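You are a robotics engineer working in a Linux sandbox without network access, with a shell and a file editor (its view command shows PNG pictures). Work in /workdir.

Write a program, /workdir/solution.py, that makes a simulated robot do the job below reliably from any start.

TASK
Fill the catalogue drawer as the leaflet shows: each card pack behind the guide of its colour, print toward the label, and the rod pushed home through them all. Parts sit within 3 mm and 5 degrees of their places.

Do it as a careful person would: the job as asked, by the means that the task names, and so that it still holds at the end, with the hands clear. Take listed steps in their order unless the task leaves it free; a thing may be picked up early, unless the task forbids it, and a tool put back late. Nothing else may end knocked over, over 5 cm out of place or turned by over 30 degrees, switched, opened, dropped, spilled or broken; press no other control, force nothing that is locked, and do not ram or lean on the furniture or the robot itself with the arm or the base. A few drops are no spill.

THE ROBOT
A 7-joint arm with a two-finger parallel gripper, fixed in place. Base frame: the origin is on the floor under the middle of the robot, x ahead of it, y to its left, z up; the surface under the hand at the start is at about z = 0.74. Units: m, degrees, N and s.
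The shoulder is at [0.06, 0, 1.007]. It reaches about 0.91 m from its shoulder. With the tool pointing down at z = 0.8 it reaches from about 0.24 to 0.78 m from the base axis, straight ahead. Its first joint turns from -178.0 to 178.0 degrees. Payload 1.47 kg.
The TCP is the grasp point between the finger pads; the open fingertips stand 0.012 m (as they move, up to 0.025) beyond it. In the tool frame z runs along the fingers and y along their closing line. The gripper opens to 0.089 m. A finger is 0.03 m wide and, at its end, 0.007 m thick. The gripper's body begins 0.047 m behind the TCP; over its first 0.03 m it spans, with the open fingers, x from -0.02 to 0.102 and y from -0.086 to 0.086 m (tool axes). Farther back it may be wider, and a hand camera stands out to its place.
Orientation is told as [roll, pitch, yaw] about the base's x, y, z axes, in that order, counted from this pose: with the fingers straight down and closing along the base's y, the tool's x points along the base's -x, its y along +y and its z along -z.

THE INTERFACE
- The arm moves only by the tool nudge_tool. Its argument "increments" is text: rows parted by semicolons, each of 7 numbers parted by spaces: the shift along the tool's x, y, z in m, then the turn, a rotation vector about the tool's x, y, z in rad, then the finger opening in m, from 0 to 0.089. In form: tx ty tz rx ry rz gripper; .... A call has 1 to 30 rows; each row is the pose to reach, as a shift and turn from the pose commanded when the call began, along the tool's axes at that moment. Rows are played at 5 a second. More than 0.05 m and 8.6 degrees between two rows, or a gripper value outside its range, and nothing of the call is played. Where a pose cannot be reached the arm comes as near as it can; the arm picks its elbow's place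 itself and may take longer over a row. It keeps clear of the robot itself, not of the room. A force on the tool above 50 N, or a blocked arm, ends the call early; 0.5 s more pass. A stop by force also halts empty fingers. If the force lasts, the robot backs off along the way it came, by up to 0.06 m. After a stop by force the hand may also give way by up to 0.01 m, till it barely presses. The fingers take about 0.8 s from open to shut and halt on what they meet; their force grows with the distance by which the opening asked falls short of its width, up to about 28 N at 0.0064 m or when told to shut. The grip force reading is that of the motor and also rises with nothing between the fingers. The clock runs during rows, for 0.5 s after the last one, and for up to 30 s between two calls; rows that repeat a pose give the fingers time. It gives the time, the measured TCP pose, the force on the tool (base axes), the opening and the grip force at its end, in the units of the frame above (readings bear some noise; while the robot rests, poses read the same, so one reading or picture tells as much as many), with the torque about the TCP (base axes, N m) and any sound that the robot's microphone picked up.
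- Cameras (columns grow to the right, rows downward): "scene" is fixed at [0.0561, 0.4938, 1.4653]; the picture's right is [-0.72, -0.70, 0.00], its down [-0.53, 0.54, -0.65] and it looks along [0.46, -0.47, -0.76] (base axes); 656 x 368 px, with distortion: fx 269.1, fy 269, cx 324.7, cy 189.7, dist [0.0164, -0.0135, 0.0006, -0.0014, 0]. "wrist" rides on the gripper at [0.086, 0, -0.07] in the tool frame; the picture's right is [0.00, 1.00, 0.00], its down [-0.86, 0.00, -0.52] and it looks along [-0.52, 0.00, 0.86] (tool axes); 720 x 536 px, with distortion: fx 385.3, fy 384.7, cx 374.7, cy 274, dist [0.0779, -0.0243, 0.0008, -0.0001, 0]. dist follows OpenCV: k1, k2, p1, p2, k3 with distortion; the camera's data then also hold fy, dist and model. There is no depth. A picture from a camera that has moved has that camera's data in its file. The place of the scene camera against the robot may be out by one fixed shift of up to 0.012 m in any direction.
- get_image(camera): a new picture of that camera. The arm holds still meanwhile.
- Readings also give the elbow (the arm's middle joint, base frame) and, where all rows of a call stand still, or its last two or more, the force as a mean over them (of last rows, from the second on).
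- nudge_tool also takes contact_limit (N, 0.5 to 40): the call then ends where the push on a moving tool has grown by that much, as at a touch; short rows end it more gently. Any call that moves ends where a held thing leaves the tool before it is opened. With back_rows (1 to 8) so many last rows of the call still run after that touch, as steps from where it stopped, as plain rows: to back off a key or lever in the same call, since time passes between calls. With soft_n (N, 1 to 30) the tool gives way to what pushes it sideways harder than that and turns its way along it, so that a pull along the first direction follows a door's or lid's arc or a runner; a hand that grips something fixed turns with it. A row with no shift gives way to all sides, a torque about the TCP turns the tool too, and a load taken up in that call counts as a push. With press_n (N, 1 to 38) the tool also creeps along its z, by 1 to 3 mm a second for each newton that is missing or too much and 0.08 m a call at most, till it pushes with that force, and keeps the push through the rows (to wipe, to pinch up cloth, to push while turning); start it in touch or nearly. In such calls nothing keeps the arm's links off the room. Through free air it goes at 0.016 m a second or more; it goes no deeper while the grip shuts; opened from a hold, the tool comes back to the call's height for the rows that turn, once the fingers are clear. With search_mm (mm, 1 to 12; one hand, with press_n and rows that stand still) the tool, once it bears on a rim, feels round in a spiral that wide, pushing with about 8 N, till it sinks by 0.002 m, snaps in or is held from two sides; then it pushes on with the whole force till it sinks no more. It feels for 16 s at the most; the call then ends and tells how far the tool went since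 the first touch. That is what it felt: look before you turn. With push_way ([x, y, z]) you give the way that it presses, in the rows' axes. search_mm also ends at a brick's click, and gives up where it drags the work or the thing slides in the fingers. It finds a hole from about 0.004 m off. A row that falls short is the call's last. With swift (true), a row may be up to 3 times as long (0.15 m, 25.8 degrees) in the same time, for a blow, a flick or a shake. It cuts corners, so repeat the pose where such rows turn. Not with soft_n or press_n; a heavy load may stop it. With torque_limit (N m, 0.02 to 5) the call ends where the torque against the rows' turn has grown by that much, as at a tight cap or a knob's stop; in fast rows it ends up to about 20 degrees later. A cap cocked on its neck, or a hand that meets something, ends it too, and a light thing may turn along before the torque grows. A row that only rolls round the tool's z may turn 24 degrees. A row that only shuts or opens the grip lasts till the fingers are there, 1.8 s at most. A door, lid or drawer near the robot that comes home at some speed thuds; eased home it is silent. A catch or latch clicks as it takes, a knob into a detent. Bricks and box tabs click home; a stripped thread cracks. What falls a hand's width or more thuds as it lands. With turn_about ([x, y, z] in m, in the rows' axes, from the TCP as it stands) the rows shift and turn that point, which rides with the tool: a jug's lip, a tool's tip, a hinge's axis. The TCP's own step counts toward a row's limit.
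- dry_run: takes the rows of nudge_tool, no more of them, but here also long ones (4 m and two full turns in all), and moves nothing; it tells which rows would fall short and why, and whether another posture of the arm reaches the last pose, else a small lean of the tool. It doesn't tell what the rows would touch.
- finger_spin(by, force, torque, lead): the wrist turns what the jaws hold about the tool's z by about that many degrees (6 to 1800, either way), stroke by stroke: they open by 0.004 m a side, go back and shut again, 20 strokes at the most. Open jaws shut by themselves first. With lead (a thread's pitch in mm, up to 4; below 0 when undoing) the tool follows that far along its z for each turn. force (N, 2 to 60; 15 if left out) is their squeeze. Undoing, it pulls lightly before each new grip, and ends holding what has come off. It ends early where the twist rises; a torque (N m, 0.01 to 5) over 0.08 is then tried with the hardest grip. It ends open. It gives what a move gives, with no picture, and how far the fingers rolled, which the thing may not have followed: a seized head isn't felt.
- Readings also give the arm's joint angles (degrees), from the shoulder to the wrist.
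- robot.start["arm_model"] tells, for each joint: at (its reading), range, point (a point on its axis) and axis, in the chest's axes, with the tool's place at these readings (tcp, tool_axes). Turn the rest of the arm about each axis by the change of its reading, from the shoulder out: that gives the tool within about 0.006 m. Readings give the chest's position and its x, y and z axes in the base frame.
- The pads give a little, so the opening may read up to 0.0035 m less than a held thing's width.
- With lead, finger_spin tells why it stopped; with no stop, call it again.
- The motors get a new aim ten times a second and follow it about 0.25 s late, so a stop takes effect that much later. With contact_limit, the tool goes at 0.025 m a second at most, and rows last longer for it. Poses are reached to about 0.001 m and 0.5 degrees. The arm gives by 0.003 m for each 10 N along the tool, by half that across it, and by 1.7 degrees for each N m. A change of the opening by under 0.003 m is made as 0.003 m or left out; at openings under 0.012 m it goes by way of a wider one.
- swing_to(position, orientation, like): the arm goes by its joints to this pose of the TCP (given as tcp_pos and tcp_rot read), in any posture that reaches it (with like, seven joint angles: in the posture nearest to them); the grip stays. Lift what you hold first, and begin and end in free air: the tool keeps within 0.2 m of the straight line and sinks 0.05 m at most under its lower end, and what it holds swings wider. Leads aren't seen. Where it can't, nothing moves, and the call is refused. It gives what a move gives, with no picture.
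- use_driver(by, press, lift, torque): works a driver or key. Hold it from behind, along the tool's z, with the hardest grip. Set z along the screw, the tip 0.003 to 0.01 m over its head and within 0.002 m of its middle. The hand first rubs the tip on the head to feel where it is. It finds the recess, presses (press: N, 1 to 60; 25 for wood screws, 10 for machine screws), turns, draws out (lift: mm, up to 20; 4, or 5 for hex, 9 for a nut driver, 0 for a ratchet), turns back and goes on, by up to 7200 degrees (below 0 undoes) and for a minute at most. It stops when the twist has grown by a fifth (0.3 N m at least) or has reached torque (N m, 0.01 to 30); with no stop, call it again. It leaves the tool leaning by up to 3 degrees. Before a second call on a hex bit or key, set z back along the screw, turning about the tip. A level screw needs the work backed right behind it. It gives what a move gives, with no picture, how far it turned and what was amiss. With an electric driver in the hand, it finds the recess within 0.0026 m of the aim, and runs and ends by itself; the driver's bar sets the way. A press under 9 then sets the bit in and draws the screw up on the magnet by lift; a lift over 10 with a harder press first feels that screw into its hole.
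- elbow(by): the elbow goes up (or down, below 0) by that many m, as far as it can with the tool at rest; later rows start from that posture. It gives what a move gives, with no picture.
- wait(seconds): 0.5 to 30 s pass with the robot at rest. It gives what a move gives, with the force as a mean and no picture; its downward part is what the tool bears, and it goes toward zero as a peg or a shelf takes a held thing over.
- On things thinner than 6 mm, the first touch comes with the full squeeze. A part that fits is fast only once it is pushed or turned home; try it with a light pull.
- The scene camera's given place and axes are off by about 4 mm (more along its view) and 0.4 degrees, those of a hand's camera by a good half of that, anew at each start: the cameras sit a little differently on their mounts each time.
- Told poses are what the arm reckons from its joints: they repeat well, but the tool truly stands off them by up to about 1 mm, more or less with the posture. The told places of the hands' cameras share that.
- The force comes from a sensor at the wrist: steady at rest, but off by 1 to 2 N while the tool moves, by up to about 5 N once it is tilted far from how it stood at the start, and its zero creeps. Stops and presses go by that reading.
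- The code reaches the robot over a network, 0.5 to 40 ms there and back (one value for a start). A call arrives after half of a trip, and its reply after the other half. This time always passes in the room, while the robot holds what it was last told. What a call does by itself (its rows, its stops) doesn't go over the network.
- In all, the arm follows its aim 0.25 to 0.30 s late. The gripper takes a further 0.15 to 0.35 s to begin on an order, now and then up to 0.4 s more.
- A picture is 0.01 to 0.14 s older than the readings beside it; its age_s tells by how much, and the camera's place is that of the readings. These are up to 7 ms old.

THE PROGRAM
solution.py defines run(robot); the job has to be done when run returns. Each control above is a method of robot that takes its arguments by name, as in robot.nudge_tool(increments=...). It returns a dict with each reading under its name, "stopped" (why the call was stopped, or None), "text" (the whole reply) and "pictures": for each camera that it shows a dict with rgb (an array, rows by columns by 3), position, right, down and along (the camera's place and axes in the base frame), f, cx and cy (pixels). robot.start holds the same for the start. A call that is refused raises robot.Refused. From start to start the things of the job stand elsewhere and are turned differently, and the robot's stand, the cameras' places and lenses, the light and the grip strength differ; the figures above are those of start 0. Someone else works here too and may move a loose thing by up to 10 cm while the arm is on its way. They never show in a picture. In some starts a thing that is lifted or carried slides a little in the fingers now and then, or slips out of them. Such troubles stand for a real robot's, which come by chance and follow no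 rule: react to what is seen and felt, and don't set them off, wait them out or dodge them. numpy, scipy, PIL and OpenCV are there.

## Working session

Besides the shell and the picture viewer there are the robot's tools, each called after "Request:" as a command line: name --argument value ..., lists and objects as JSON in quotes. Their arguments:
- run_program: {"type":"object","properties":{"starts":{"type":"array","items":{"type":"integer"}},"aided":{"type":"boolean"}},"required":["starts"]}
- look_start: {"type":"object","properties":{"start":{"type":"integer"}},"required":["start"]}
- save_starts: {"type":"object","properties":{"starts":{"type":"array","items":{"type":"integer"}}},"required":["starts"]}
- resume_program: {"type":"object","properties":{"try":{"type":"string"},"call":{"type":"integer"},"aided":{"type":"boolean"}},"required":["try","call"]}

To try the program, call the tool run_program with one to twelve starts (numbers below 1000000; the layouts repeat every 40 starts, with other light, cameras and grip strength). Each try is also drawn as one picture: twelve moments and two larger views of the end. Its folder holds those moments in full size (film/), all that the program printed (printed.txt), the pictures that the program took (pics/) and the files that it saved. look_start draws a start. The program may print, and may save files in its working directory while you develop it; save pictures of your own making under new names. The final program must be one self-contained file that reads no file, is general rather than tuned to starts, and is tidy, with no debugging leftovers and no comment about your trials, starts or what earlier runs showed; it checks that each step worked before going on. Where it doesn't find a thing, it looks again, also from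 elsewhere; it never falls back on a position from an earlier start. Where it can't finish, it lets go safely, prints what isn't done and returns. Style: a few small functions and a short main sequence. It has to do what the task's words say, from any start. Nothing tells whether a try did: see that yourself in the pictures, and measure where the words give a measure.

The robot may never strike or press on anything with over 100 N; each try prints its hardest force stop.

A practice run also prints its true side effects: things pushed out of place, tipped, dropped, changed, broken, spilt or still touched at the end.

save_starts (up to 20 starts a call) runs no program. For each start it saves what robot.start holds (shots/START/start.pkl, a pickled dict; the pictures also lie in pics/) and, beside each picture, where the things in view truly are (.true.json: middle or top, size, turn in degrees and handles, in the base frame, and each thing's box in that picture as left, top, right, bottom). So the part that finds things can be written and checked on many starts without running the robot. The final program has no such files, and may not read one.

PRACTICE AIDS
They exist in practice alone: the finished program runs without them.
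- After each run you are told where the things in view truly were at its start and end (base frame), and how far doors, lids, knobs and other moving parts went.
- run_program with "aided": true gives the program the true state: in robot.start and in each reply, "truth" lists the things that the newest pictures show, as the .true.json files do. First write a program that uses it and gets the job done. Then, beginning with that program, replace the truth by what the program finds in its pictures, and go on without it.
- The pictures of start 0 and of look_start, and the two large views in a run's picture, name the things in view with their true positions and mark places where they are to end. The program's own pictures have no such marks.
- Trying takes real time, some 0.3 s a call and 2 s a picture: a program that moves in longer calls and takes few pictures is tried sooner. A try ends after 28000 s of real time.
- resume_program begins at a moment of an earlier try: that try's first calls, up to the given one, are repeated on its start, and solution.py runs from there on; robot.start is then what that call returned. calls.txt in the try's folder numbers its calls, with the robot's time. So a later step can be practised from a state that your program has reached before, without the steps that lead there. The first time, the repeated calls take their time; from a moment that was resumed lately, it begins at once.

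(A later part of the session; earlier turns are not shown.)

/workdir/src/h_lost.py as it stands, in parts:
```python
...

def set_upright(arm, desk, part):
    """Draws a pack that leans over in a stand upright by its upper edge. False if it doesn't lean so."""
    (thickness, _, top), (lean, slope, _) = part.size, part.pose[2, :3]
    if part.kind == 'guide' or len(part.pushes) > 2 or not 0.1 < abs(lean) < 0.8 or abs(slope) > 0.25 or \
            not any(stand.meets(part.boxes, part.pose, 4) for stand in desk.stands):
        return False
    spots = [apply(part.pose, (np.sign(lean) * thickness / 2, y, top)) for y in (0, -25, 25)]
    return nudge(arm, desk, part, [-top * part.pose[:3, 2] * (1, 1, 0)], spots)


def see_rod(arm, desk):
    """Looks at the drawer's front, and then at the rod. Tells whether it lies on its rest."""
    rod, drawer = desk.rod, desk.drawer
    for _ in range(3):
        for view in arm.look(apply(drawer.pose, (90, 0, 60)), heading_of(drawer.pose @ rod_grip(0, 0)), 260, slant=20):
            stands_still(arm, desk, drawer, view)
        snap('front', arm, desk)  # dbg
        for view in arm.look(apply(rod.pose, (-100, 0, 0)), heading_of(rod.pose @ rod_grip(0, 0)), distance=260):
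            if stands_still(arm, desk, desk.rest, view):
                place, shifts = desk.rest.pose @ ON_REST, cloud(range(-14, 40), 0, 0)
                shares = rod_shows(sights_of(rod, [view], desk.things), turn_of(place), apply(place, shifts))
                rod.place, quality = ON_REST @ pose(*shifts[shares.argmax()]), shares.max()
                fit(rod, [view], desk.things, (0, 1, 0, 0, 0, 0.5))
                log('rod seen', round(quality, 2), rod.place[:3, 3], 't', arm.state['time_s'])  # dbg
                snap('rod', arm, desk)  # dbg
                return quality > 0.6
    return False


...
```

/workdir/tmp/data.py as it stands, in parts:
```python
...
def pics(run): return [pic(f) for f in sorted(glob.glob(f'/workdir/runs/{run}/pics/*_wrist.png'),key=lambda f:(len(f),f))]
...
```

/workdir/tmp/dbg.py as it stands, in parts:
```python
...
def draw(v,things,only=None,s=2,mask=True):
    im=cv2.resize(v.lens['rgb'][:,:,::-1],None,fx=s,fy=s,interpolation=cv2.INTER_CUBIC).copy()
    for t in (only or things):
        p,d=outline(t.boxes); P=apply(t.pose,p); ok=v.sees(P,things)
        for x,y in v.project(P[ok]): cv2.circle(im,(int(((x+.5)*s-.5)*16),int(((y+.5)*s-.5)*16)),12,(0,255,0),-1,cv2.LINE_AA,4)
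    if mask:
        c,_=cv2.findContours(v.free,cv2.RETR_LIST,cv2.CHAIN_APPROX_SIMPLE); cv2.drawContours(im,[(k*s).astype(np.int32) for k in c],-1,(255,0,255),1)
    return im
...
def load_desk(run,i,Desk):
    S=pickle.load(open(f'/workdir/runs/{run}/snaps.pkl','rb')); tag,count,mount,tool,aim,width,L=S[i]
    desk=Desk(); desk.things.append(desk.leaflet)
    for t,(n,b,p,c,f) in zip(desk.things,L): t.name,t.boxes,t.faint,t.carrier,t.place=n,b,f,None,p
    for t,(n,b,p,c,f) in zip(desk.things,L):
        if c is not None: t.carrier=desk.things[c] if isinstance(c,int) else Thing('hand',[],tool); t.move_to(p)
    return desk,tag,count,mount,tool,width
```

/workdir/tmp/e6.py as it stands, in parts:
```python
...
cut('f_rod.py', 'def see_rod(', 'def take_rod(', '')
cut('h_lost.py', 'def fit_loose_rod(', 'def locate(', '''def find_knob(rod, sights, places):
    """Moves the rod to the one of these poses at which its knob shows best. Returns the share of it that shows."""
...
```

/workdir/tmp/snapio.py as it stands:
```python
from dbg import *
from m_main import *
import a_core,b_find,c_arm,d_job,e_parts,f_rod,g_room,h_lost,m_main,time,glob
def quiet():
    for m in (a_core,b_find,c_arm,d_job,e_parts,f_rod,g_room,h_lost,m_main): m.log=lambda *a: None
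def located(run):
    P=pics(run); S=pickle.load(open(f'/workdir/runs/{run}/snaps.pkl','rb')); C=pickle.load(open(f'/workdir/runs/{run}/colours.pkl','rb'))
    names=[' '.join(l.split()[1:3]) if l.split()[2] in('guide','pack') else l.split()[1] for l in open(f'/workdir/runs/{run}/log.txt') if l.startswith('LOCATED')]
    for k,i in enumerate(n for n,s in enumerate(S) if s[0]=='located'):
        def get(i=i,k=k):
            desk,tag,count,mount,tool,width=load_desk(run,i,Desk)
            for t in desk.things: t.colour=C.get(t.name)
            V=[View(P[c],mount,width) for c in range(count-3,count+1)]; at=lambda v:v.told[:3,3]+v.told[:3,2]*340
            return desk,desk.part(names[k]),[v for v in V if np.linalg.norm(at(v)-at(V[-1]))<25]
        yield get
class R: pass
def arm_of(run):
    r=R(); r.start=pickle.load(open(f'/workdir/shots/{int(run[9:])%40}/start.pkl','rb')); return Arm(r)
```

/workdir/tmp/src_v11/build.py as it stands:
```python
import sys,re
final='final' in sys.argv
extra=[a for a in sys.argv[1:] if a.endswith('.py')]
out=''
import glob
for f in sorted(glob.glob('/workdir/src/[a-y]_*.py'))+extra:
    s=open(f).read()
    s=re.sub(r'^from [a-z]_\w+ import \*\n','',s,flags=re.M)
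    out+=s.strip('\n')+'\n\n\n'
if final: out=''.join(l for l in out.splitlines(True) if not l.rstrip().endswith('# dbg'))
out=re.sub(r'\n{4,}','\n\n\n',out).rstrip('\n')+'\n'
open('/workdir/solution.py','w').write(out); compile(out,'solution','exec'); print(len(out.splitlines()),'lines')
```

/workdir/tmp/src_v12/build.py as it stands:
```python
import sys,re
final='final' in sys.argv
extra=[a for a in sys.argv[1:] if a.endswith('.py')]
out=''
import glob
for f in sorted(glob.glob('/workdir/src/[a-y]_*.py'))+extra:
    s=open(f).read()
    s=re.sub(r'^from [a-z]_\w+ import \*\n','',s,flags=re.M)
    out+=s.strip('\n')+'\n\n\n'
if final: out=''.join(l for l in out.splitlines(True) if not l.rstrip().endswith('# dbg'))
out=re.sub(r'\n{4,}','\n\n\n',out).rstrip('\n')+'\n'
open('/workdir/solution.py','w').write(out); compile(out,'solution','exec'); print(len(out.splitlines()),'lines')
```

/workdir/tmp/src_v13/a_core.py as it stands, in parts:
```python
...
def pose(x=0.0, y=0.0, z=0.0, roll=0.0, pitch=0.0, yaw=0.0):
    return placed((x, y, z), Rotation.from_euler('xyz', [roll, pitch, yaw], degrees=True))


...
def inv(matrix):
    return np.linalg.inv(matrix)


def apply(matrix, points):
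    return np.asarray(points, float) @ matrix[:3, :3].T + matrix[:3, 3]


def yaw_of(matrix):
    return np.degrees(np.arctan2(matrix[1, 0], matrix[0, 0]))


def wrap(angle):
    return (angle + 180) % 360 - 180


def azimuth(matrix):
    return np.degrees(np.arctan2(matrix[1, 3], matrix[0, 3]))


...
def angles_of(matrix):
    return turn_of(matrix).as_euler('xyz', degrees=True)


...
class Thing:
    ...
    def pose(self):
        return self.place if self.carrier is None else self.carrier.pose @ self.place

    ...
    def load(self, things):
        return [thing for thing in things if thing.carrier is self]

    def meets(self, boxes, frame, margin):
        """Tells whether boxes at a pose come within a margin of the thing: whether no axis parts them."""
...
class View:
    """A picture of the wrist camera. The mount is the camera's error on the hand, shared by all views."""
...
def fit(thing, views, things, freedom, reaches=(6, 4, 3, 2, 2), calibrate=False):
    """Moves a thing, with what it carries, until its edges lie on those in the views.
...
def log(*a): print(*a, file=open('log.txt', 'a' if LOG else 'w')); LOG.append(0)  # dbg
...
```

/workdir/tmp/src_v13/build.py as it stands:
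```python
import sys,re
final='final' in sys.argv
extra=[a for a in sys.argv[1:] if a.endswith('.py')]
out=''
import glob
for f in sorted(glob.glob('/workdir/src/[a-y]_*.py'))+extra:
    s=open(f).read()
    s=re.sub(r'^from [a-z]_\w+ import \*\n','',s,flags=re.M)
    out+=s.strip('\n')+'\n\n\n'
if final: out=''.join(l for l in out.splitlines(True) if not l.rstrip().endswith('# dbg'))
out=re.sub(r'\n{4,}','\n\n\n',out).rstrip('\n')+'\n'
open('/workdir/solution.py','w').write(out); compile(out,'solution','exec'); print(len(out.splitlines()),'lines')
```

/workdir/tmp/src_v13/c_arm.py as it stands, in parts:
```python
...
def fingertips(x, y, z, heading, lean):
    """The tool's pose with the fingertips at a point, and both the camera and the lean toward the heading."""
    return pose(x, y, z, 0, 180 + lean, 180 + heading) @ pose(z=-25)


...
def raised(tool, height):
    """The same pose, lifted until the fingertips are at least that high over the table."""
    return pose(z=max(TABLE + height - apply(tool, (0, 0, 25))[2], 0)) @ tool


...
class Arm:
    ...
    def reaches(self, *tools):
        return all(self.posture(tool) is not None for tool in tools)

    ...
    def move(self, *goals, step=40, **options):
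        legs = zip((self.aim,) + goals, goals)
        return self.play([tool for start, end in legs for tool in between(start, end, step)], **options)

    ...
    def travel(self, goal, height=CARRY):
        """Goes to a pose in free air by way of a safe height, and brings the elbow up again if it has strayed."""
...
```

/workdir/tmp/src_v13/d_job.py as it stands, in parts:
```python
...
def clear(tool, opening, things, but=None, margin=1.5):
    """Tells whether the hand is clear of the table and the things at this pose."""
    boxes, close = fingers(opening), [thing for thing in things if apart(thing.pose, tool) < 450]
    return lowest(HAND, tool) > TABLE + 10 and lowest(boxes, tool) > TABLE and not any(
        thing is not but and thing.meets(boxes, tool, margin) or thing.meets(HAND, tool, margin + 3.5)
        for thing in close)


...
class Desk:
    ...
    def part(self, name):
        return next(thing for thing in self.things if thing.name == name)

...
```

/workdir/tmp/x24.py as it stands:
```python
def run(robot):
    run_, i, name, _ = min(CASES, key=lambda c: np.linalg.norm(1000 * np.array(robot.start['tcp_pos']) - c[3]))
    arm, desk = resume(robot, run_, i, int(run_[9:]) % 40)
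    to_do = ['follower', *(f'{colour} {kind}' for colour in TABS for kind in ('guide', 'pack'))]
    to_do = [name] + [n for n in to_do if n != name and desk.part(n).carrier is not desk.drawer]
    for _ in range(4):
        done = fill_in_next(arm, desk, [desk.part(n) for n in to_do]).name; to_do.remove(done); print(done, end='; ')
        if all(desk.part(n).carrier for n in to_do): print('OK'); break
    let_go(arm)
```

View /workdir/tmp/a.png

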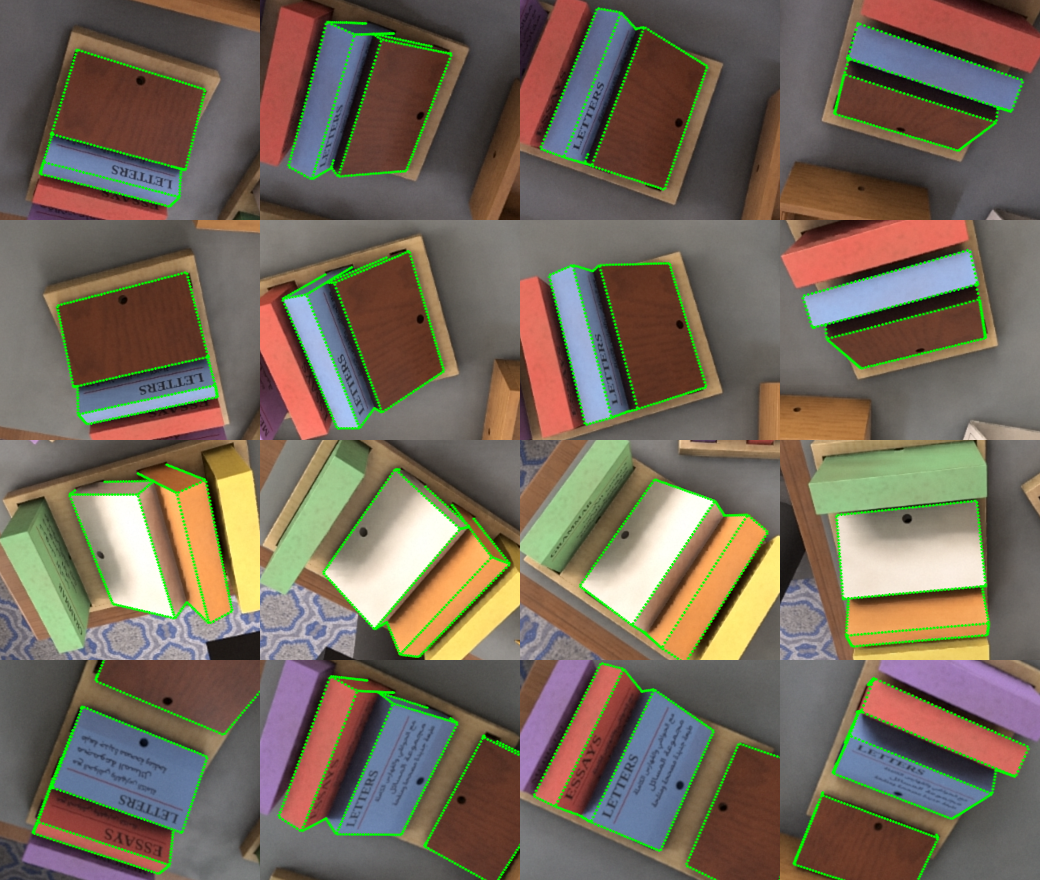

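```bash
cd /workdir/src; PYTHONPATH=/workdir/tmp python - <<'E'
from ed import sub
import re
s=open('h_lost.py').read()
a=s.index('def set_upright'); b=s.index('def see_rod')
s=s[:a]+'''def set_upright(arm, desk, part):
    """Tips a pack that leans over in a stand upright, with one fingertip on its top. False if there is no way."""
    (thickness, _, top), (lean, slope, _) = part.size, np.degrees(np.arcsin(part.pose[2, :3].clip(-1, 1)))
    if part.kind == 'guide' or len(part.pushes) > 2 or not 8 < abs(lean) < 66 or abs(slope) > 15 or \\
            part.pose[2, 2] < 0 or not any(stand.meets(part.boxes, part.pose, 4) for stand in desk.stands):
        return False
    side, yaw = np.sign(lean), yaw_of(part.pose @ pose(yaw=90)) - 90
    foot, way = part.pose @ pose(-side * thickness / 2), side * pose(yaw=yaw)[:3, 0]
    for y, turn in itertools.product((0, -25, 25), sorted((90, -90), key=lambda turn: abs(wrap(yaw + turn - azimuth(foot))))):
        tips = [apply(foot @ pose(pitch=tilt), (side * (thickness - 3), y, top)) for tilt in np.linspace(0, lean, 6)]
        path = [fingertips(*tip + 10 * way, yaw + turn, 0) for tip in tips]
        if all(clear(tool, 20, desk.things, part, -5) and arm.reaches(tool, raised(tool, 160)) for tool in path):
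            log('NUDGE upright', part.name, round(lean), y)  # dbg
            part.pushes.append((part.pose, way))
            arm.opening = 20
            arm.travel(raised(path[0], 100))
            arm.move(pose(z=-6) @ path[0], step=2, contact_limit=2)
            log('   touched', (arm.pose - path[0])[:3, 3], arm.state['force'])  # dbg
            arm.move(*(arm.aim @ inv(path[0]) @ tool for tool in path[1:]), step=3, press_n=3, contact_limit=12)
            log('   nudged', (arm.pose - path[-1])[:3, 3], arm.state['force'])  # dbg
            arm.aim = arm.pose
            arm.move(raised(arm.aim, 140), step=8)
            return True
    return False


'''+s[b:]
open('h_lost.py','w').write(s)
E
diff <(sed -n '/^def strokes/,/^def set_upright/p' h_lost.py) <(sed -n '/^def strokes/,/^def see_rod/p' ../tmp/src_v12/h_lost.py)
cd ../tmp; python mkcases.py 77_1441:0 77_13:0 77_13:-1 77_24:5; cd ../src; python build.py ../tmp/res.py ../tmp/cases.py ../tmp/x24.py; cat ../tmp/lg.sh
```

```text
1,2c1,2
< def strokes(part, shift, spots):
<     """Where the shut fingers can begin to shift a part: at one of the spots on top of it, or else close behind it."""
---
> def strokes(part, shift, on_face):
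>     """Where the shut fingers can begin to shift a part: over its face, or close behind it."""
8c8
<     points = spots or [part.middle + (0, 0, z) - back * way for z in (-4, 5, 14) for back in range(24, 100, 5)]
---
>     points = [(0, 0, 8)] if on_face else [(0, 0, z) - back * way for z in (-4, 5, 14) for back in range(24, 100, 5)]
11,12c11,12
<         tool = fingertips(*point, azimuth(part.pose) + turn + spin, lean) @ pose(yaw=spin)
<         if spots or behind(tool):
---
>         tool = fingertips(*part.middle + point, azimuth(part.pose) + turn + spin, lean) @ pose(yaw=spin)
>         if on_face or behind(tool):
16,19c16,18
< def nudge(arm, desk, part, shifts, spots=()):
<     """Pushes a part by one of the shifts, or draws it by a spot on top; False if there is no way.
< 
<     A flat card is drawn, unless it lies on the drawer's floor, which holds it faster than the fingertips do."""
---
> def nudge(arm, desk, part, shifts):
>     """Pushes a part by one of the shifts; False if there is no way. A flat card is drawn by its face instead, unless
>     it lies on the drawer's floor, which holds it faster than the fingertips do."""
21,24c20,22
<     if flat and not in_drawer(desk, part):
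<         spots = [part.middle + (0, 0, 8)]
<     how = {'press_n': 5, 'contact_limit': 12} if spots else {'contact_limit': 3}
<     for shift, tool in ((shift, tool) for shift in shifts for tool in strokes(part, shift, spots)):
---
>     on_face = flat and not in_drawer(desk, part)
>     how = {'press_n': 5, 'contact_limit': 12} if on_face else {'contact_limit': 3}
>     for shift, tool in ((shift, tool) for shift in shifts for tool in strokes(part, shift, on_face)):
32c30
<             arm.move(pose(z=-20 if flat or spots else 0) @ tool, step=3, contact_limit=2)
---
>             arm.move(pose(z=-20 * flat) @ tool, step=3, contact_limit=2)
41c39
< def set_upright(arm, desk, part):
---
> def see_rod(arm, desk):
077_start1441 75 follower
077_start13 75 follower
077_start13 390 white pack
077_start24 187 blue pack
1839 lines
#!/bin/bash
# usage: lg.sh run maxchars
grep -v "^   drawer\|swing\|^   part\|stand 0\|corner\|beside\|^   down\|^   hand" /workdir/runs/$1*/log.txt | sed 's/LOCATED [a-z]*\( guide\| pack\)\?/\nLOC/; s/^[a-z]* [a-z]* grip/G/; s/ t [0-9.]*$//; s/SET DOWN [a-z]* [a-z]*/SET/; s/stop.* limit/stop/; s/REGRASP/RG/' | sed -E 's/([0-9]{2,3})\.[0-9]?\b/\1/g; s/([0-9])\.( |\])/\1\2/g; s/ +/ /g; s/\[ /[/g; s/ \]/]/g; s/stop [^[]*/stop /' | tr '\n' '|' | sed 's/||/\n/g' | head -c $2; echo
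```

```bash
cd /workdir/src; python - <<'E'
s=open('h_lost.py').read(); o=open('../tmp/src_v12/h_lost.py').read()
s=s[:s.index('def strokes')]+o[o.index('def strokes'):o.index('def see_rod')]+s[s.index('def set_upright'):]
open('h_lost.py','w').write(s)
E
python build.py ../tmp/res.py ../tmp/cases.py ../tmp/x24.py
```

```text
1837 lines
```

Request:
resume_program --try "077_start13" --call 75

```text
start 13: the program ran to its end; ended at 684 s after 257 calls; force stops 0; side effects: none; picture: runs/078_start13/film.png
truly, at the start (base frame, m): catalogue drawer middle [0.576, -0.085, 0.787], turned -80.0 degrees; guide card middle [0.425, -0.422, 0.793], turned -106.0 degrees; card pack middle [0.598, 0.259, 0.783], turned -60.0 degrees; guide card middle [0.396, -0.526, 0.793], turned -106.0 degrees; card pack middle [0.389, 0.331, 0.783], turned -91.0 degrees; guide card middle [0.455, -0.318, 0.793], turned -106.0 degrees; card pack middle [0.388, 0.163, 0.783], turned -91.0 degrees; guide card middle [0.415, -0.456, 0.793], turned -106.0 degrees; card pack middle [0.626, 0.211, 0.783], turned -60.0 degrees; guide card middle [0.445, -0.353, 0.793], turned -106.0 degrees; card pack middle [0.388, 0.219, 0.783], turned -91.0 degrees; guide card middle [0.405, -0.491, 0.793], turned -106.0 degrees; card pack middle [0.569, 0.307, 0.783], turned -60.0 degrees; guide card middle [0.435, -0.387, 0.793], turned -106.0 degrees; card pack middle [0.389, 0.275, 0.783], turned -91.0 degrees; follower block middle [0.654, 0.162, 0.785], turned -60.0 degrees
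truly, at the end (base frame, m): catalogue drawer middle [0.576, -0.085, 0.787], turned -80.0 degrees; guide card middle [0.425, -0.423, 0.793], turned -106.0 degrees; card pack middle [0.61, 0.242, 0.783], turned -59.0 degrees; guide card middle [0.396, -0.526, 0.793], turned -106.0 degrees; card pack middle [0.389, 0.331, 0.783], turned -91.0 degrees; guide card middle [0.454, -0.319, 0.793], turned -106.0 degrees; card pack middle [0.388, 0.163, 0.783], turned -91.0 degrees; guide card middle [0.415, -0.457, 0.793], turned -106.0 degrees; card pack middle [0.632, 0.203, 0.786], turned -59.0 degrees; guide card middle [0.445, -0.353, 0.793], turned -106.0 degrees; card pack middle [0.388, 0.219, 0.783], turned -91.0 degrees; guide card middle [0.566, -0.027, 0.801], turned -80.0 degrees; card pack middle [0.581, 0.29, 0.783], turned -59.0 degrees; guide card middle [0.56, 0.005, 0.801], turned -80.0 degrees; card pack middle [0.557, 0.019, 0.791], turned -80.0 degrees; follower block middle [0.555, 0.04, 0.793], turned -80.0 degrees
resumed located [0.1 0.1 0.2]
follower; white guide; white pack; purple guide;
```

```bash
cd /workdir; tmp/lg.sh 078 2500
```

```text
|LOC 0.96 0.49 [656 157 755] [0.1 -52 -59]|NUDGE upright follower 52 0| stop [-0.9 0.3 -5.7] [0.2, -0.6, 0.3]| touched [0.9 -0.3 -0.3] [0.2, -0.6, 0.3]| stop [-0.5 -0.2 -8.3] [0.2, 0.5, 4.3]| nudged [1.5 -0.1 7.9] [0.2, 0.5, 4.3]
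LOC 0.91 0.49 [658 154 755] [0.2 -52 -59]|AGAIN near pack stand [-3.1 -0.6]|NUDGE upright follower 52 0| stop [-0.6 0.4 -6] [0.3, -0.4, 0.5]| touched [0.6 -0.4 0] [0.3, -0.4, 0.5]| nudged [1.8 0.4 7.8] [0.4, 0.7, 4.6]
LOC 0.9 0.24 [663 149 755] [0.1 -52 -59]|AGAIN near pack stand [-6.9 -0.4]|NUDGE upright follower 53 0| stop [1.2 0.3 -5.2] [0.3, -0.5, 0.1]| touched [-1.2 -0.3 -0.8] [0.3, -0.5, 0.1]| stop [-1.9 0.7 -8.1] [-0.1, 0.8, 5.3]| nudged [0.8 -1 7.3] [-0.1, 0.8, 5.3]
LOC 0.87 0.2 [668 139 755] [0.2 -52 -59]|AGAIN near pack stand [-11 -0.5]|RG 78 [-138 -23 11] [-90 0 180]|follower grip [2.8 17 39] [-90 -0 60]| stop [-1.3 1.5 -3.2] [-1.0, -0.1, 1.1]| gripped 75 1.7 [-0.2, -0.9, 0.8]
LOC 0.89 0.49 [668 139 755] [0.1 -52 -59]|RG 78 [-141 -11 21] [-90 0 180]|follower grip [-1.7 16 39] [-90 0 75]| stop [-0.8 1.4 -3.1] [-0.9, -0.2, 0.6]| gripped 75 1.7 [0.7, -1.5, 0.9]
LOC 0.9 0.49 [669 139 755] [0.3 -52 -59]|RG 78 [-138 -23 11] [-90 0 180]|follower grip [2.8 29 39] [-90 -0 60]| gripped 76 14 [-0.3, -1.5, 4.6]|DROPPED stopped in row 6: [681 135 1003] 421 heard: thud|FAILED a part slipped out of the fingers
LOC 0.97 0.48 [686 112 765] [-59 -90 0]|RG 78 [180 -15 30] [-90 0 180]|follower grip [-5.2 16 39] [-90 0 75]| stop [-0.8 1.1 -4.5] [0.4, -2.0, 0.5]| gripped 78 18 [-0.1, -0.1, 3.0]| stop [-0.9 -0.3 -4] [1.5, -0.4, 1.5]|SET[0.9 0.3 -0] [1.5, -0.4, 1.5]| stop [-11 -51 9.5] [1.2, -0.8, -1.3]
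LOC 0.81 0.66 [634 -193 896] [-90 -0 99]|follower grip [0 0 54] [180 -30 90]| gripped 14 28 [0.2, -0.3, 2.1]| stop [-0.4 1.2 -39] [-0.5, -0.4, 0.6]| stop [0.4 2.4 -41] [-0.9, -0.3, 0.9]| placed 0.59 [-0 0.4 -1.6] [0.1 0.3 -0]|G [0 0 39] [180 0 90]| gripped 2.1 24 [0.9, 1.2, 0.4]| stop [4.4 0.8 0.3] [-0.1, -0.2, -0.3]| placed 0.95 [-0 -0.1 0.3] [0.2 -0.1 -0.1]|G [0 0 61] [180 0 90]| gripped 23 27 [-0.3, -0.4, 0.1]| placed 0.95 [0.1 -0.6 -0.1] [0 -0.1 -0]|G [0 0 39] [180 0 90]| gripped 2.1 24 [0.6, 0.2, 0.1]| stop [4.9 0.9 0.3] [0.3, -0.2, -0.6]| placed 0.89 [0.1 0 0.2] [-0.1 -0.1 0.1]|
```

```bash
cd /workdir/src; cp h_lost.py ../tmp/h_lost_arc.py; sed -i 's/not 8 < abs(lean) < 66/not 8 < abs(lean) < 30/' h_lost.py; sed -i 's/for _ in range(4):/for _ in range(6):/; s/^    for _ in range(6):/    to_do = [n for n in to_do if not n.endswith("guide") or n == name]\n    for _ in range(6):/' ../tmp/x24.py; python build.py ../tmp/res.py ../tmp/cases.py ../tmp/x24.py
```

```text
1838 lines
```

Request:
resume_program --try "077_start13" --call 390

```text
start 13: the program ran to its end; ended at 1808 s after 341 calls; force stops 0; side effects: none; picture: runs/079_start13/film.png
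truly, at the start (base frame, m): catalogue drawer middle [0.576, -0.085, 0.787], turned -80.0 degrees; guide card middle [0.425, -0.422, 0.793], turned -106.0 degrees; card pack middle [0.598, 0.259, 0.783], turned -60.0 degrees; guide card middle [0.396, -0.526, 0.793], turned -106.0 degrees; card pack middle [0.389, 0.331, 0.783], turned -91.0 degrees; guide card middle [0.455, -0.318, 0.793], turned -106.0 degrees; card pack middle [0.388, 0.163, 0.783], turned -91.0 degrees; guide card middle [0.415, -0.456, 0.793], turned -106.0 degrees; card pack middle [0.626, 0.211, 0.783], turned -60.0 degrees; guide card middle [0.445, -0.353, 0.793], turned -106.0 degrees; card pack middle [0.388, 0.219, 0.783], turned -91.0 degrees; guide card middle [0.405, -0.491, 0.793], turned -106.0 degrees; card pack middle [0.569, 0.307, 0.783], turned -60.0 degrees; guide card middle [0.435, -0.387, 0.793], turned -106.0 degrees; card pack middle [0.389, 0.275, 0.783], turned -91.0 degrees; follower block middle [0.654, 0.162, 0.785], turned -60.0 degrees
truly, at the end (base frame, m): catalogue drawer middle [0.575, -0.085, 0.787], turned -80.0 degrees; guide card middle [0.425, -0.422, 0.793], turned -106.0 degrees; card pack middle [0.598, 0.259, 0.783], turned -60.0 degrees; guide card middle [0.396, -0.526, 0.793], turned -106.0 degrees; card pack middle [0.585, -0.138, 0.791], turned -80.0 degrees; guide card middle [0.455, -0.318, 0.793], turned -106.0 degrees; card pack middle [0.387, 0.163, 0.783], turned -90.0 degrees; guide card middle [0.415, -0.456, 0.793], turned -106.0 degrees; card pack middle [0.574, -0.076, 0.791], turned -80.0 degrees; guide card middle [0.445, -0.353, 0.793], turned -106.0 degrees; card pack middle [0.568, -0.044, 0.791], turned -80.0 degrees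; guide card middle [0.405, -0.491, 0.793], turned -106.0 degrees; card pack middle [0.562, -0.012, 0.791], turned -80.0 degrees; guide card middle [0.435, -0.387, 0.793], turned -106.0 degrees; card pack middle [0.556, 0.019, 0.791], turned -80.0 degrees; follower block middle [0.554, 0.04, 0.793], turned -80.0 degrees
resumed located [0.  0.1 0. ]
green pack; white pack; purple pack; orange pack; blue pack; OK
```

```bash
cd /workdir; tmp/lg.sh 079 2500
```

```text
|LOC 0.85 0.39 [389 286 755] [-0.4 54 -90]|NUDGE white pack [84 -0.7 -4] [-45 0.4 0] [180 0 21]| stop [-35 0.5 0.5] [0.5, -0.4, -0.6]| nudged [35 -0.5 -0.5] [0.5, -0.4, -0.6]
LOC 0.81 0.41 [383 286 755] [-0.4 54 -90]|NUDGE white pack [-84 0.4 -4] [45 -0.2 -0] [180 0 21]| stop [34 -0.5 -0.3] [-0.2, -0.4, 0.2]| nudged [-34 0.5 0.3] [-0.2, -0.4, 0.2]
LOC 0.83 0.41 [389 286 755] [-0.3 54 -90]|NUDGE white pack [22 38 5] [-22 -38 0] [180 0 21]| stop [-12 -22 -0.9] [-0.5, 0.3, 1.6]| nudged [12 22 0.9] [-0.5, 0.3, 1.6]
LOC 0.85 0.41 [389 286 755] [-0.5 55 -90]|NUDGE white pack [-21 38 5] [22 -39 0] [180 0 6.3]| stop [10 -19 -0.9] [0.1, 0.1, -0.2]| nudged [-10 19 0.9] [0.1, 0.1, -0.2]
LOC 0.87 0.41 [389 286 755] [-0.1 55 -90]|WAIT white pack|G [0 0 61] [180 0 90]| gripped 23 28 [-0.3, -0.7, 1.3]| placed 0.96 [-0.1 -0 -0.5] [-0.2 0 -0.2]
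LOC 0.79 0.46 [389 286 755] [-0.4 55 -90]|RG 75 [126 -45 44] [-90 0 180]|G [-17 14 37] [90 -0 150]| gripped 74 17 [0.1, -0.6, 2.8]| stop [-0.2 0 -3.2] [-0.6, -0.4, -0.5]|SET [0.2 -0 -0.8] [-0.6, -0.4, -0.5]
LOC 0.77 0.56 [632 -192 896] [-90 -0 100]|G [0 -50 61] [180 -10 90]| stop [-28 -36 -0.5] [0.4, -0.5, -0.6]| gripped 23 28 [-0.5, -0.1, 2.9]| placed 0.95 [0.1 -1 -0.6] [-0.1 0.2 0.1]|G [0 0 61] [180 0 90]| gripped 23 27 [-0.7, -0.4, 1.0]| placed 0.99 [0.1 -0.9 -0.6] [-0.2 -0.1 -0.2]
LOC 0.95 0.37 [386 220 750] [-0 22 -90]|NUDGE upright orange pack -23 0| stop [0.4 -0.5 -5.5] [-0.3, -0.6, 0.9]| touched [-0.4 0.5 -0.5] [-0.3, -0.6, 0.9]| nudged [-0.1 0.5 2.1] [-1.4, -1.1, 5.1]
LOC 0.9 0.36 [387 218 745] [0 0.3 -90]|G [0 0 61] [180 0 90]| gripped 23 28 [-0.6, -0.3, 0.6]| placed 0.95 [0.4 -0.3 -0.6] [-0.2 -0 -0.3]
LOC 0.92 0.41 [626 209 751] [-0.2 -23 -59]|NUDGE upright blue pack 23 0| stop [-0 -0.1 -5.1] [-0.1, -0.1, 0.9]| touched [0 0.1 -0.9] [-0.1, -0.1, 0.9]| nudged [0.1 0.8 0.4] [-1.2, 0.7, 4.3]
LOC 0.89 0.25 [625 210 745] [0 -1 -59]|G [0 0 61] [180 0 90]| gripped 23 28 [0.2, 0.6, 0.5]|CAUGHT blue pack 122| stop [-0.2 -0.3 -3.8] [-0.9, 0.3, 0.5]|SET [0.2 0.3 -0.2] [-0.9, 0.3, 0.5]
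LOC 0.82 0.59 [595 -199 834] [-0.2 0 -79]|G [0 0 61] [180 0 90]| gripped 23 28 [-1.0, 0.2, 0.9]| placed 0.98 [0.7 -0.2 -0.3] [-0.2 -0.1 -0.1]|
```

```bash
cd /workdir; grep -B3 "CAUGHT" runs/079_start13/log.txt runs/077_start24/log.txt | cut -c1-140; grep -h "^   hand [01]" runs/07[3-5]*/log.txt | awk '{print $2}' | sort -n | awk '{a[NR]=$1} END {print NR, a[1],a[2],a[3],a[4],a[6],a[10],a[25],a[int(NR/2)]}'; grep -c CAUGHT runs/07[3-5]*/log.txt | grep -v ":0"; cd tmp; cat > t96.py <<'E'
from snapio import *
ims=[]
for run,name in (('079_start13','blue pack'),('077_start24','orange pack')):
    P=pics(run); S=pickle.load(open(f'/workdir/runs/{run}/snaps.pkl','rb'))
    i=[n for n,s in enumerate(S) if s[0]==name and s[5]<30][0]
    desk,tag,count,mount,tool,width=load_desk(run,i,Desk)
    ims.append(draw(View(P[count],mount,width),desk.things,[desk.part(name)],s=1,mask=False)[:,150:600])
cv2.imwrite('a.png',np.hstack(ims))
E
python t96.py
```

```text
runs/079_start13/log.txt-   drawer 0.82 [-0.3  0.2] -0.0
runs/079_start13/log.txt-   hand 0.56 [0.  0.4 0.2] [ 0.1  0.  -0.1]
runs/079_start13/log.txt-   down [  0.1  -0.4 122.1] [ 0.  -0.2  0.1] [0.1, 0.0, -1.0]
runs/079_start13/log.txt:CAUGHT blue pack 122.1
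--
runs/077_start24/log.txt-   drawer 0.8 [-0.1 -0.3] -0.1
runs/077_start24/log.txt-   hand 0.58 [-0.  -0.5  0.4] [ 0. -0. -0.]
runs/077_start24/log.txt-   down [  0.3  -0.  116.7] [ 0.1 -0.1  0.2] [-0.2, -0.2, -1.9]
runs/077_start24/log.txt:CAUGHT orange pack 116.7
263 0.45 0.47 0.64 0.68 0.72 0.75 0.8 0.96
runs/073_start311/log.txt:1
runs/073_start327/log.txt:2
runs/074_start331/log.txt:2
runs/074_start334/log.txt:2
runs/074_start336/log.txt:1
runs/074_start338/log.txt:5
runs/074_start341/log.txt:5
runs/075_start348/log.txt:3
runs/075_start349/log.txt:5
runs/075_start378/log.txt:3
```

View /workdir/tmp/a.png

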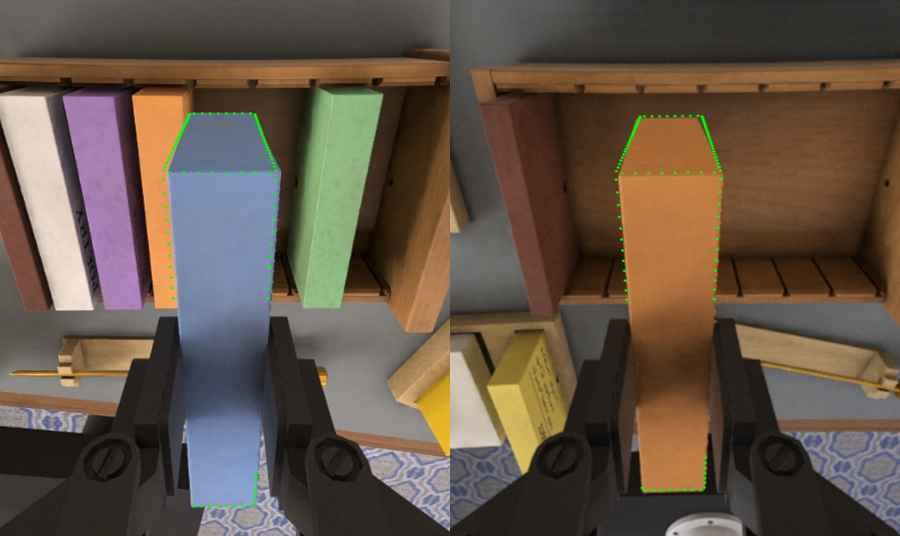

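```bash
cd /workdir/tmp; cat > t97.py <<'E'
from snapio import *
quiet()
for run,name in (('079_start13','blue pack'),('077_start24','orange pack'),('079_start13','orange pack')):
    P=pics(run); S=pickle.load(open(f'/workdir/runs/{run}/snaps.pkl','rb'))
    i=[n for n,s in enumerate(S) if s[0]==name and s[5]<30][0]
    desk,tag,count,mount,tool,width=load_desk(run,i,Desk); v=View(P[count],mount,width); part=desk.part(name); held=part.place; R=[]
    for y,z,r in itertools.product((-6,0,6),(0,-3,-6),(0,-4,4)):
        part.place=held@pose(0,y+1.2*r,z,r); q=fit(part,[v],desk.things,(1,4,3,3,0,0.5),(8,4,3)); d=inv(held)@part.place
        R.append((round(q,2),(y,z,r),d[:3,3].round(1).tolist(),angles_of(d).round(1).tolist()))
    print(run,name,round(width,1)); [print('  ',r) for r in sorted(R)[::-1][:3]]
E
python t97.py
```

```text
079_start13 blue pack 23.9
   (np.float64(0.58), (0, 0, -4), [0.8, -2.7, 1.9], [-2.2, -0.0, -0.1])
   (np.float64(0.56), (-6, 0, 4), [0.2, 1.4, 2.5], [3.2, -0.0, 0.1])
   (np.float64(0.48), (0, -3, 0), [0.5, -0.1, -3.1], [0.4, 0.0, 0.1])
077_start24 orange pack 24.1
   (np.float64(0.52), (0, 0, 0), [0.4, -0.6, 0.5], [-0.0, 0.0, -0.0])
   (np.float64(0.48), (-6, -3, -4), [0.1, -3.8, -0.8], [-1.8, 0.0, 0.0])
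   (np.float64(0.43), (6, 0, -4), [0.3, 1.5, 1.2], [-1.5, -0.0, -0.1])
079_start13 orange pack 23.9
   (np.float64(0.74), (0, 0, 0), [0.8, -0.8, 0.0], [-0.1, 0.0, -0.1])
   (np.float64(0.74), (0, 0, -4), [0.9, -0.9, -0.0], [-0.2, -0.0, -0.0])
   (np.float64(0.74), (0, -3, 0), [0.9, -0.5, -0.8], [0.2, 0.0, -0.0])
```

```bash
cd /workdir/tmp; cat > t98.py <<'E'
from snapio import *
quiet()
for run,name in (('079_start13','blue pack'),('077_start24','orange pack'),('079_start13','orange pack'),('079_start13','purple pack')):
    P=pics(run); S=pickle.load(open(f'/workdir/runs/{run}/snaps.pkl','rb'))
    i=[n for n,s in enumerate(S) if s[0]==name and s[5]<30][0]
    desk,tag,count,mount,tool,width=load_desk(run,i,Desk); v=View(P[count],mount,width); part=desk.part(name); held=part.place; R=[]
    for x in (-1.5,-0.7,0,0.7,1.5):
        part.place=held@pose(x); q=fit(part,[v],desk.things,(1,1,1,0.5,0,0.5),(4,3)); d=inv(held)@part.place
        R.append((round(float(q),2),round(float(d[0,3]),1)))
    part.place=held; q=fit(part,[v],desk.things,(1,1,1,0.5,1,0.5),(7,4,3)); d=inv(held)@part.place
    print(run,name,mount.round(2),R,round(q,2),d[:3,3].round(1),angles_of(d).round(1))
E
python t98.py; sed -n '/^def match_edges/,/^def best_fit/p' ../src/a_core.py | grep -v dbg | head -52
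```

```text
079_start13 blue pack [ 1.29 -2.13  0.45  0.22 -0.02  0.01] [(0.21, -0.7), (0.36, -0.1), (0.35, 0.2), (0.52, 0.8), (0.53, 0.9)] 0.96 [-0.6  0.   0. ] [-0.1  1.2 -0. ]
077_start24 orange pack [ 1.73 -2.96 -1.42  0.1  -0.12  0.32] [(0.24, -1.2), (0.27, -0.6), (0.53, 0.3), (0.52, 0.4), (0.22, 0.9)] 0.95 [-1.3 -0.6  0.4] [-0.   1.4  0. ]
079_start13 orange pack [ 1.29 -2.13  0.45  0.22 -0.02  0.01] [(0.07, -1.5), (0.09, -0.5), (0.92, 0.8), (1.0, 0.8), (1.0, 0.9)] 1.0 [ 0.6 -0.6  0.1] [-0.1  0.2 -0.1]
079_start13 purple pack [ 1.29 -2.13  0.45  0.22 -0.02  0.01] [(0.07, -1.5), (0.12, -0.1), (1.0, 0.7), (0.99, 0.8), (1.0, 0.9)] 1.0 [ 0.5 -0.5 -0.1] [-0.2  0.2 -0.1]
def match_edges(view, points, directions, reach):
    """For points on expected edges: the pixel of the nearby edge in the picture, the normal, and its strength."""
    pixels = view.project(points)
    along = view.project(points + directions) - pixels
    along /= np.linalg.norm(along, axis=1, keepdims=True) + 1e-9
    normal = along[:, ::-1] * [1, -1]
    offsets = np.arange(-reach - 1, reach + 1.1, 0.5)
    line = pixels[:, None] + offsets[:, None] * normal[:, None]
    profile = sum(view.sample(line + shift * along[:, None]) for shift in (-2, -1, 0, 1, 2)) / 5
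    slope = np.linalg.norm(profile[:, 2:] - profile[:, :-2], axis=2)
    before, middle, after = slope[:, :-2], slope[:, 1:-1], slope[:, 2:]
    peaks = np.where((middle >= before) & (middle > after), middle, 0)
    best = np.arange(len(points)), np.argmax(np.sqrt(peaks) / (1 + (offsets[2:-2] / reach) ** 2), axis=1)
    between = 0.25 * (before - after)[best] / np.minimum((before - 2 * middle + after)[best], -1e-6)
    found = pixels + (offsets[2:-2][best[1]] + np.clip(between, -0.25, 0.25))[:, None] * normal
    return found, normal, peaks[best]


def fit(thing, views, things, freedom, reaches=(6, 4, 3, 2, 2), calibrate=False):
    """Moves a thing, with what it carries, until its edges lie on those in the views.

    freedom is how far each of its six coordinates may be off. Returns the share of edges that were found."""
    start, mount = thing.pose, views[0].mount
    points, directions = thing.edges(things)
    spread = np.r_[freedom, np.array([3, 3, 3, 0.3, 0.3, 0.3]) * calibrate]
    free, state, mount_before = np.flatnonzero(spread), np.zeros(12), mount.copy()

    def errors(values):
        frame, camera = start @ pose(*values[:6]), pose(*(mount_before + values[6:]))
        return np.concatenate([((view.pixels(apply(inv(view.told @ camera) @ frame, p)) - found) * normal).sum(1)
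                               for view, p, found, normal, _ in matches])

    for reach in reaches:
        matches, lengthwise, frame = [], [], thing.pose
        for view in views:
            seen = view.sees(apply(frame, points), things)
            if seen.any():
                matches.append((view, points[seen], *match_edges(
                    view, apply(frame, points[seen]), directions[seen] @ frame[:3, :3].T, reach)))
                lengthwise.append(np.abs(directions[seen, 0]) > 0.5)
        if sum(len(match[1]) for match in matches) < 20:
            return 0.0
        strength = np.concatenate([match[4] for match in matches])
        for _ in range(3):
            error = errors(state)
            jacobian = np.column_stack([(errors(state + 0.01 * np.eye(12)[i]) - error) / 0.01 for i in free])
            weight = 0.2 * np.minimum(strength / 0.04, 1) ** 2 / (1 + (error / (0.3 * reach)) ** 2) ** 2
            state[free] -= np.linalg.solve(jacobian.T @ (weight[:, None] * jacobian) + np.diag(spread[free] ** -2.0),
                                           jacobian.T @ (weight * error) + state[free] / spread[free] ** 2)
        thing.move_to(start @ pose(*state[:6]))
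        mount[:] = mount_before + state[6:]
    good, lengthwise = (np.abs(errors(state)) < 1.2) & (strength > 0.012), np.concatenate(lengthwise)
```

```bash
cd /workdir/src; python - <<'E'
s=open('h_lost.py').read(); o=open('../tmp/src_v13/h_lost.py').read()
s=s[:s.index('def strokes')]+o[o.index('def strokes'):o.index('def see_rod')]+s[s.index('def see_rod'):]
s=s.replace('not 0.1 < abs(lean) < 0.8','not 0.1 < abs(lean) < 0.55').replace("Draws a pack that leans over in a stand upright by its upper edge.","Draws a pack that has tipped in its slot upright by its upper edge.")
open('h_lost.py','w').write(s)
E
python build.py ../tmp/res.py ../tmp/cases.py ../tmp/x24.py
```

```text
1824 lines
```

Request:
resume_program --try "077_start24" --call 187

```text
start 24: the program ran to its end; ended at 1038 s after 241 calls; force stops 0; side effects: none; picture: runs/080_start24/film.png
truly, at the start (base frame, m): catalogue drawer middle [0.587, 0.003, 0.787], turned -89.0 degrees; guide card middle [0.492, -0.409, 0.793], turned -114.0 degrees; card pack middle [0.629, 0.325, 0.783], turned -91.0 degrees; guide card middle [0.448, -0.508, 0.793], turned -114.0 degrees; card pack middle [0.39, 0.335, 0.783], turned -89.0 degrees; guide card middle [0.535, -0.31, 0.793], turned -114.0 degrees; card pack middle [0.393, 0.167, 0.783], turned -89.0 degrees; guide card middle [0.477, -0.442, 0.793], turned -114.0 degrees; card pack middle [0.628, 0.269, 0.783], turned -91.0 degrees; guide card middle [0.521, -0.343, 0.793], turned -114.0 degrees; card pack middle [0.392, 0.223, 0.783], turned -89.0 degrees; guide card middle [0.463, -0.475, 0.793], turned -114.0 degrees; card pack middle [0.63, 0.381, 0.783], turned -91.0 degrees; guide card middle [0.506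, -0.376, 0.793], turned -114.0 degrees; card pack middle [0.391, 0.279, 0.783], turned -89.0 degrees; follower block middle [0.626, 0.213, 0.785], turned -91.0 degrees
truly, at the end (base frame, m): catalogue drawer middle [0.587, 0.002, 0.787], turned -90.0 degrees; guide card middle [0.492, -0.409, 0.793], turned -114.0 degrees; card pack middle [0.629, 0.339, 0.785], turned -91.0 degrees; guide card middle [0.448, -0.508, 0.793], turned -114.0 degrees; card pack middle [0.588, -0.053, 0.791], turned -90.0 degrees; guide card middle [0.535, -0.31, 0.793], turned -114.0 degrees; card pack middle [0.587, -0.021, 0.791], turned -89.0 degrees; guide card middle [0.477, -0.442, 0.793], turned -114.0 degrees; card pack middle [0.586, 0.011, 0.791], turned -90.0 degrees; guide card middle [0.521, -0.343, 0.793], turned -114.0 degrees; card pack middle [0.587, 0.044, 0.791], turned -90.0 degrees; guide card middle [0.463, -0.475, 0.793], turned -114.0 degrees; card pack middle [0.63, 0.383, 0.783], turned -91.0 degrees; guide card middle [0.506, -0.376, 0.793], turned -114.0 degrees; card pack middle [0.585, 0.109, 0.791], turned -90.0 degrees; follower block middle [0.586, 0.128, 0.793], turned -90.0 degrees
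resumed located [0.1 0.  0.1]
blue pack; follower; white pack; orange pack; yellow pack; green pack;
```

Request:
resume_program --try "077_start1441" --call 75

```text
start 1441: the program crashed; ended at 1735 s after 522 calls; force stops 0; side effects: none; picture: runs/081_start1441/film.png
truly, at the start (base frame, m): catalogue drawer middle [0.652, -0.034, 0.787], turned -88.0 degrees; guide card middle [0.546, -0.384, 0.793], turned -98.0 degrees; card pack middle [0.67, 0.307, 0.783], turned -92.0 degrees; guide card middle [0.531, -0.491, 0.793], turned -98.0 degrees; card pack middle [0.441, 0.343, 0.783], turned -92.0 degrees; guide card middle [0.561, -0.277, 0.793], turned -98.0 degrees; card pack middle [0.435, 0.176, 0.783], turned -92.0 degrees; guide card middle [0.541, -0.419, 0.793], turned -98.0 degrees; card pack middle [0.667, 0.251, 0.783], turned -92.0 degrees; guide card middle [0.556, -0.312, 0.793], turned -98.0 degrees; card pack middle [0.437, 0.232, 0.783], turned -92.0 degrees; guide card middle [0.536, -0.455, 0.793], turned -98.0 degrees; card pack middle [0.672, 0.363, 0.783], turned -92.0 degrees; guide card middle [0.551, -0.348, 0.793], turned -98.0 degrees; card pack middle [0.439, 0.288, 0.783], turned -92.0 degrees; follower block middle [0.665, 0.195, 0.785], turned -92.0 degrees
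truly, at the end (base frame, m): catalogue drawer middle [0.652, -0.034, 0.787], turned -88.0 degrees; guide card middle [0.546, -0.384, 0.793], turned -98.0 degrees; card pack middle [0.668, 0.307, 0.783], turned -94.0 degrees; guide card middle [0.531, -0.491, 0.793], turned -98.0 degrees; card pack middle [0.654, -0.088, 0.791], turned -88.0 degrees; guide card middle [0.561, -0.277, 0.793], turned -98.0 degrees; card pack middle [0.652, -0.056, 0.791], turned -88.0 degrees; guide card middle [0.541, -0.419, 0.793], turned -98.0 degrees; card pack middle [0.667, 0.262, 0.785], turned -94.0 degrees; guide card middle [0.556, -0.312, 0.793], turned -98.0 degrees; card pack middle [0.65, 0.008, 0.791], turned -88.0 degrees; guide card middle [0.536, -0.455, 0.793], turned -98.0 degrees; card pack middle [0.648, 0.042, 0.791], turned -87.0 degrees; guide card middle [0.551, -0.348, 0.793], turned -98.0 degrees; card pack middle [0.647, 0.072, 0.791], turned -88.0 degrees; follower block middle [0.66, 0.22, 0.78], turned -94.0 degrees
resumed located [0.2 0.  0.1]
white pack; purple pack; orange pack; yellow pack; green pack; Traceback (most recent call last):
  File "<frozen runpy>", line 203, in _run_module_as_main
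  File "<frozen runpy>", line 88, in _run_code
  File "solution.py", line 1822, in run
    done = fill_in_next(arm, desk, [desk.part(n) for n in to_do]).name; to_do.remove(done); print(done, end='; ')
           ~~~~~~~~~~~~^^^^^^^^^^^^^^^^^^^^^^^^^^^^^^^^^^^^^^^^^^
  File "solution.py", line 1746, in fill_in_next
    raise Failed(f'the {first.name} cannot be taken as it lies')
<run_path>.Failed: the follower cannot be taken as it lies
```

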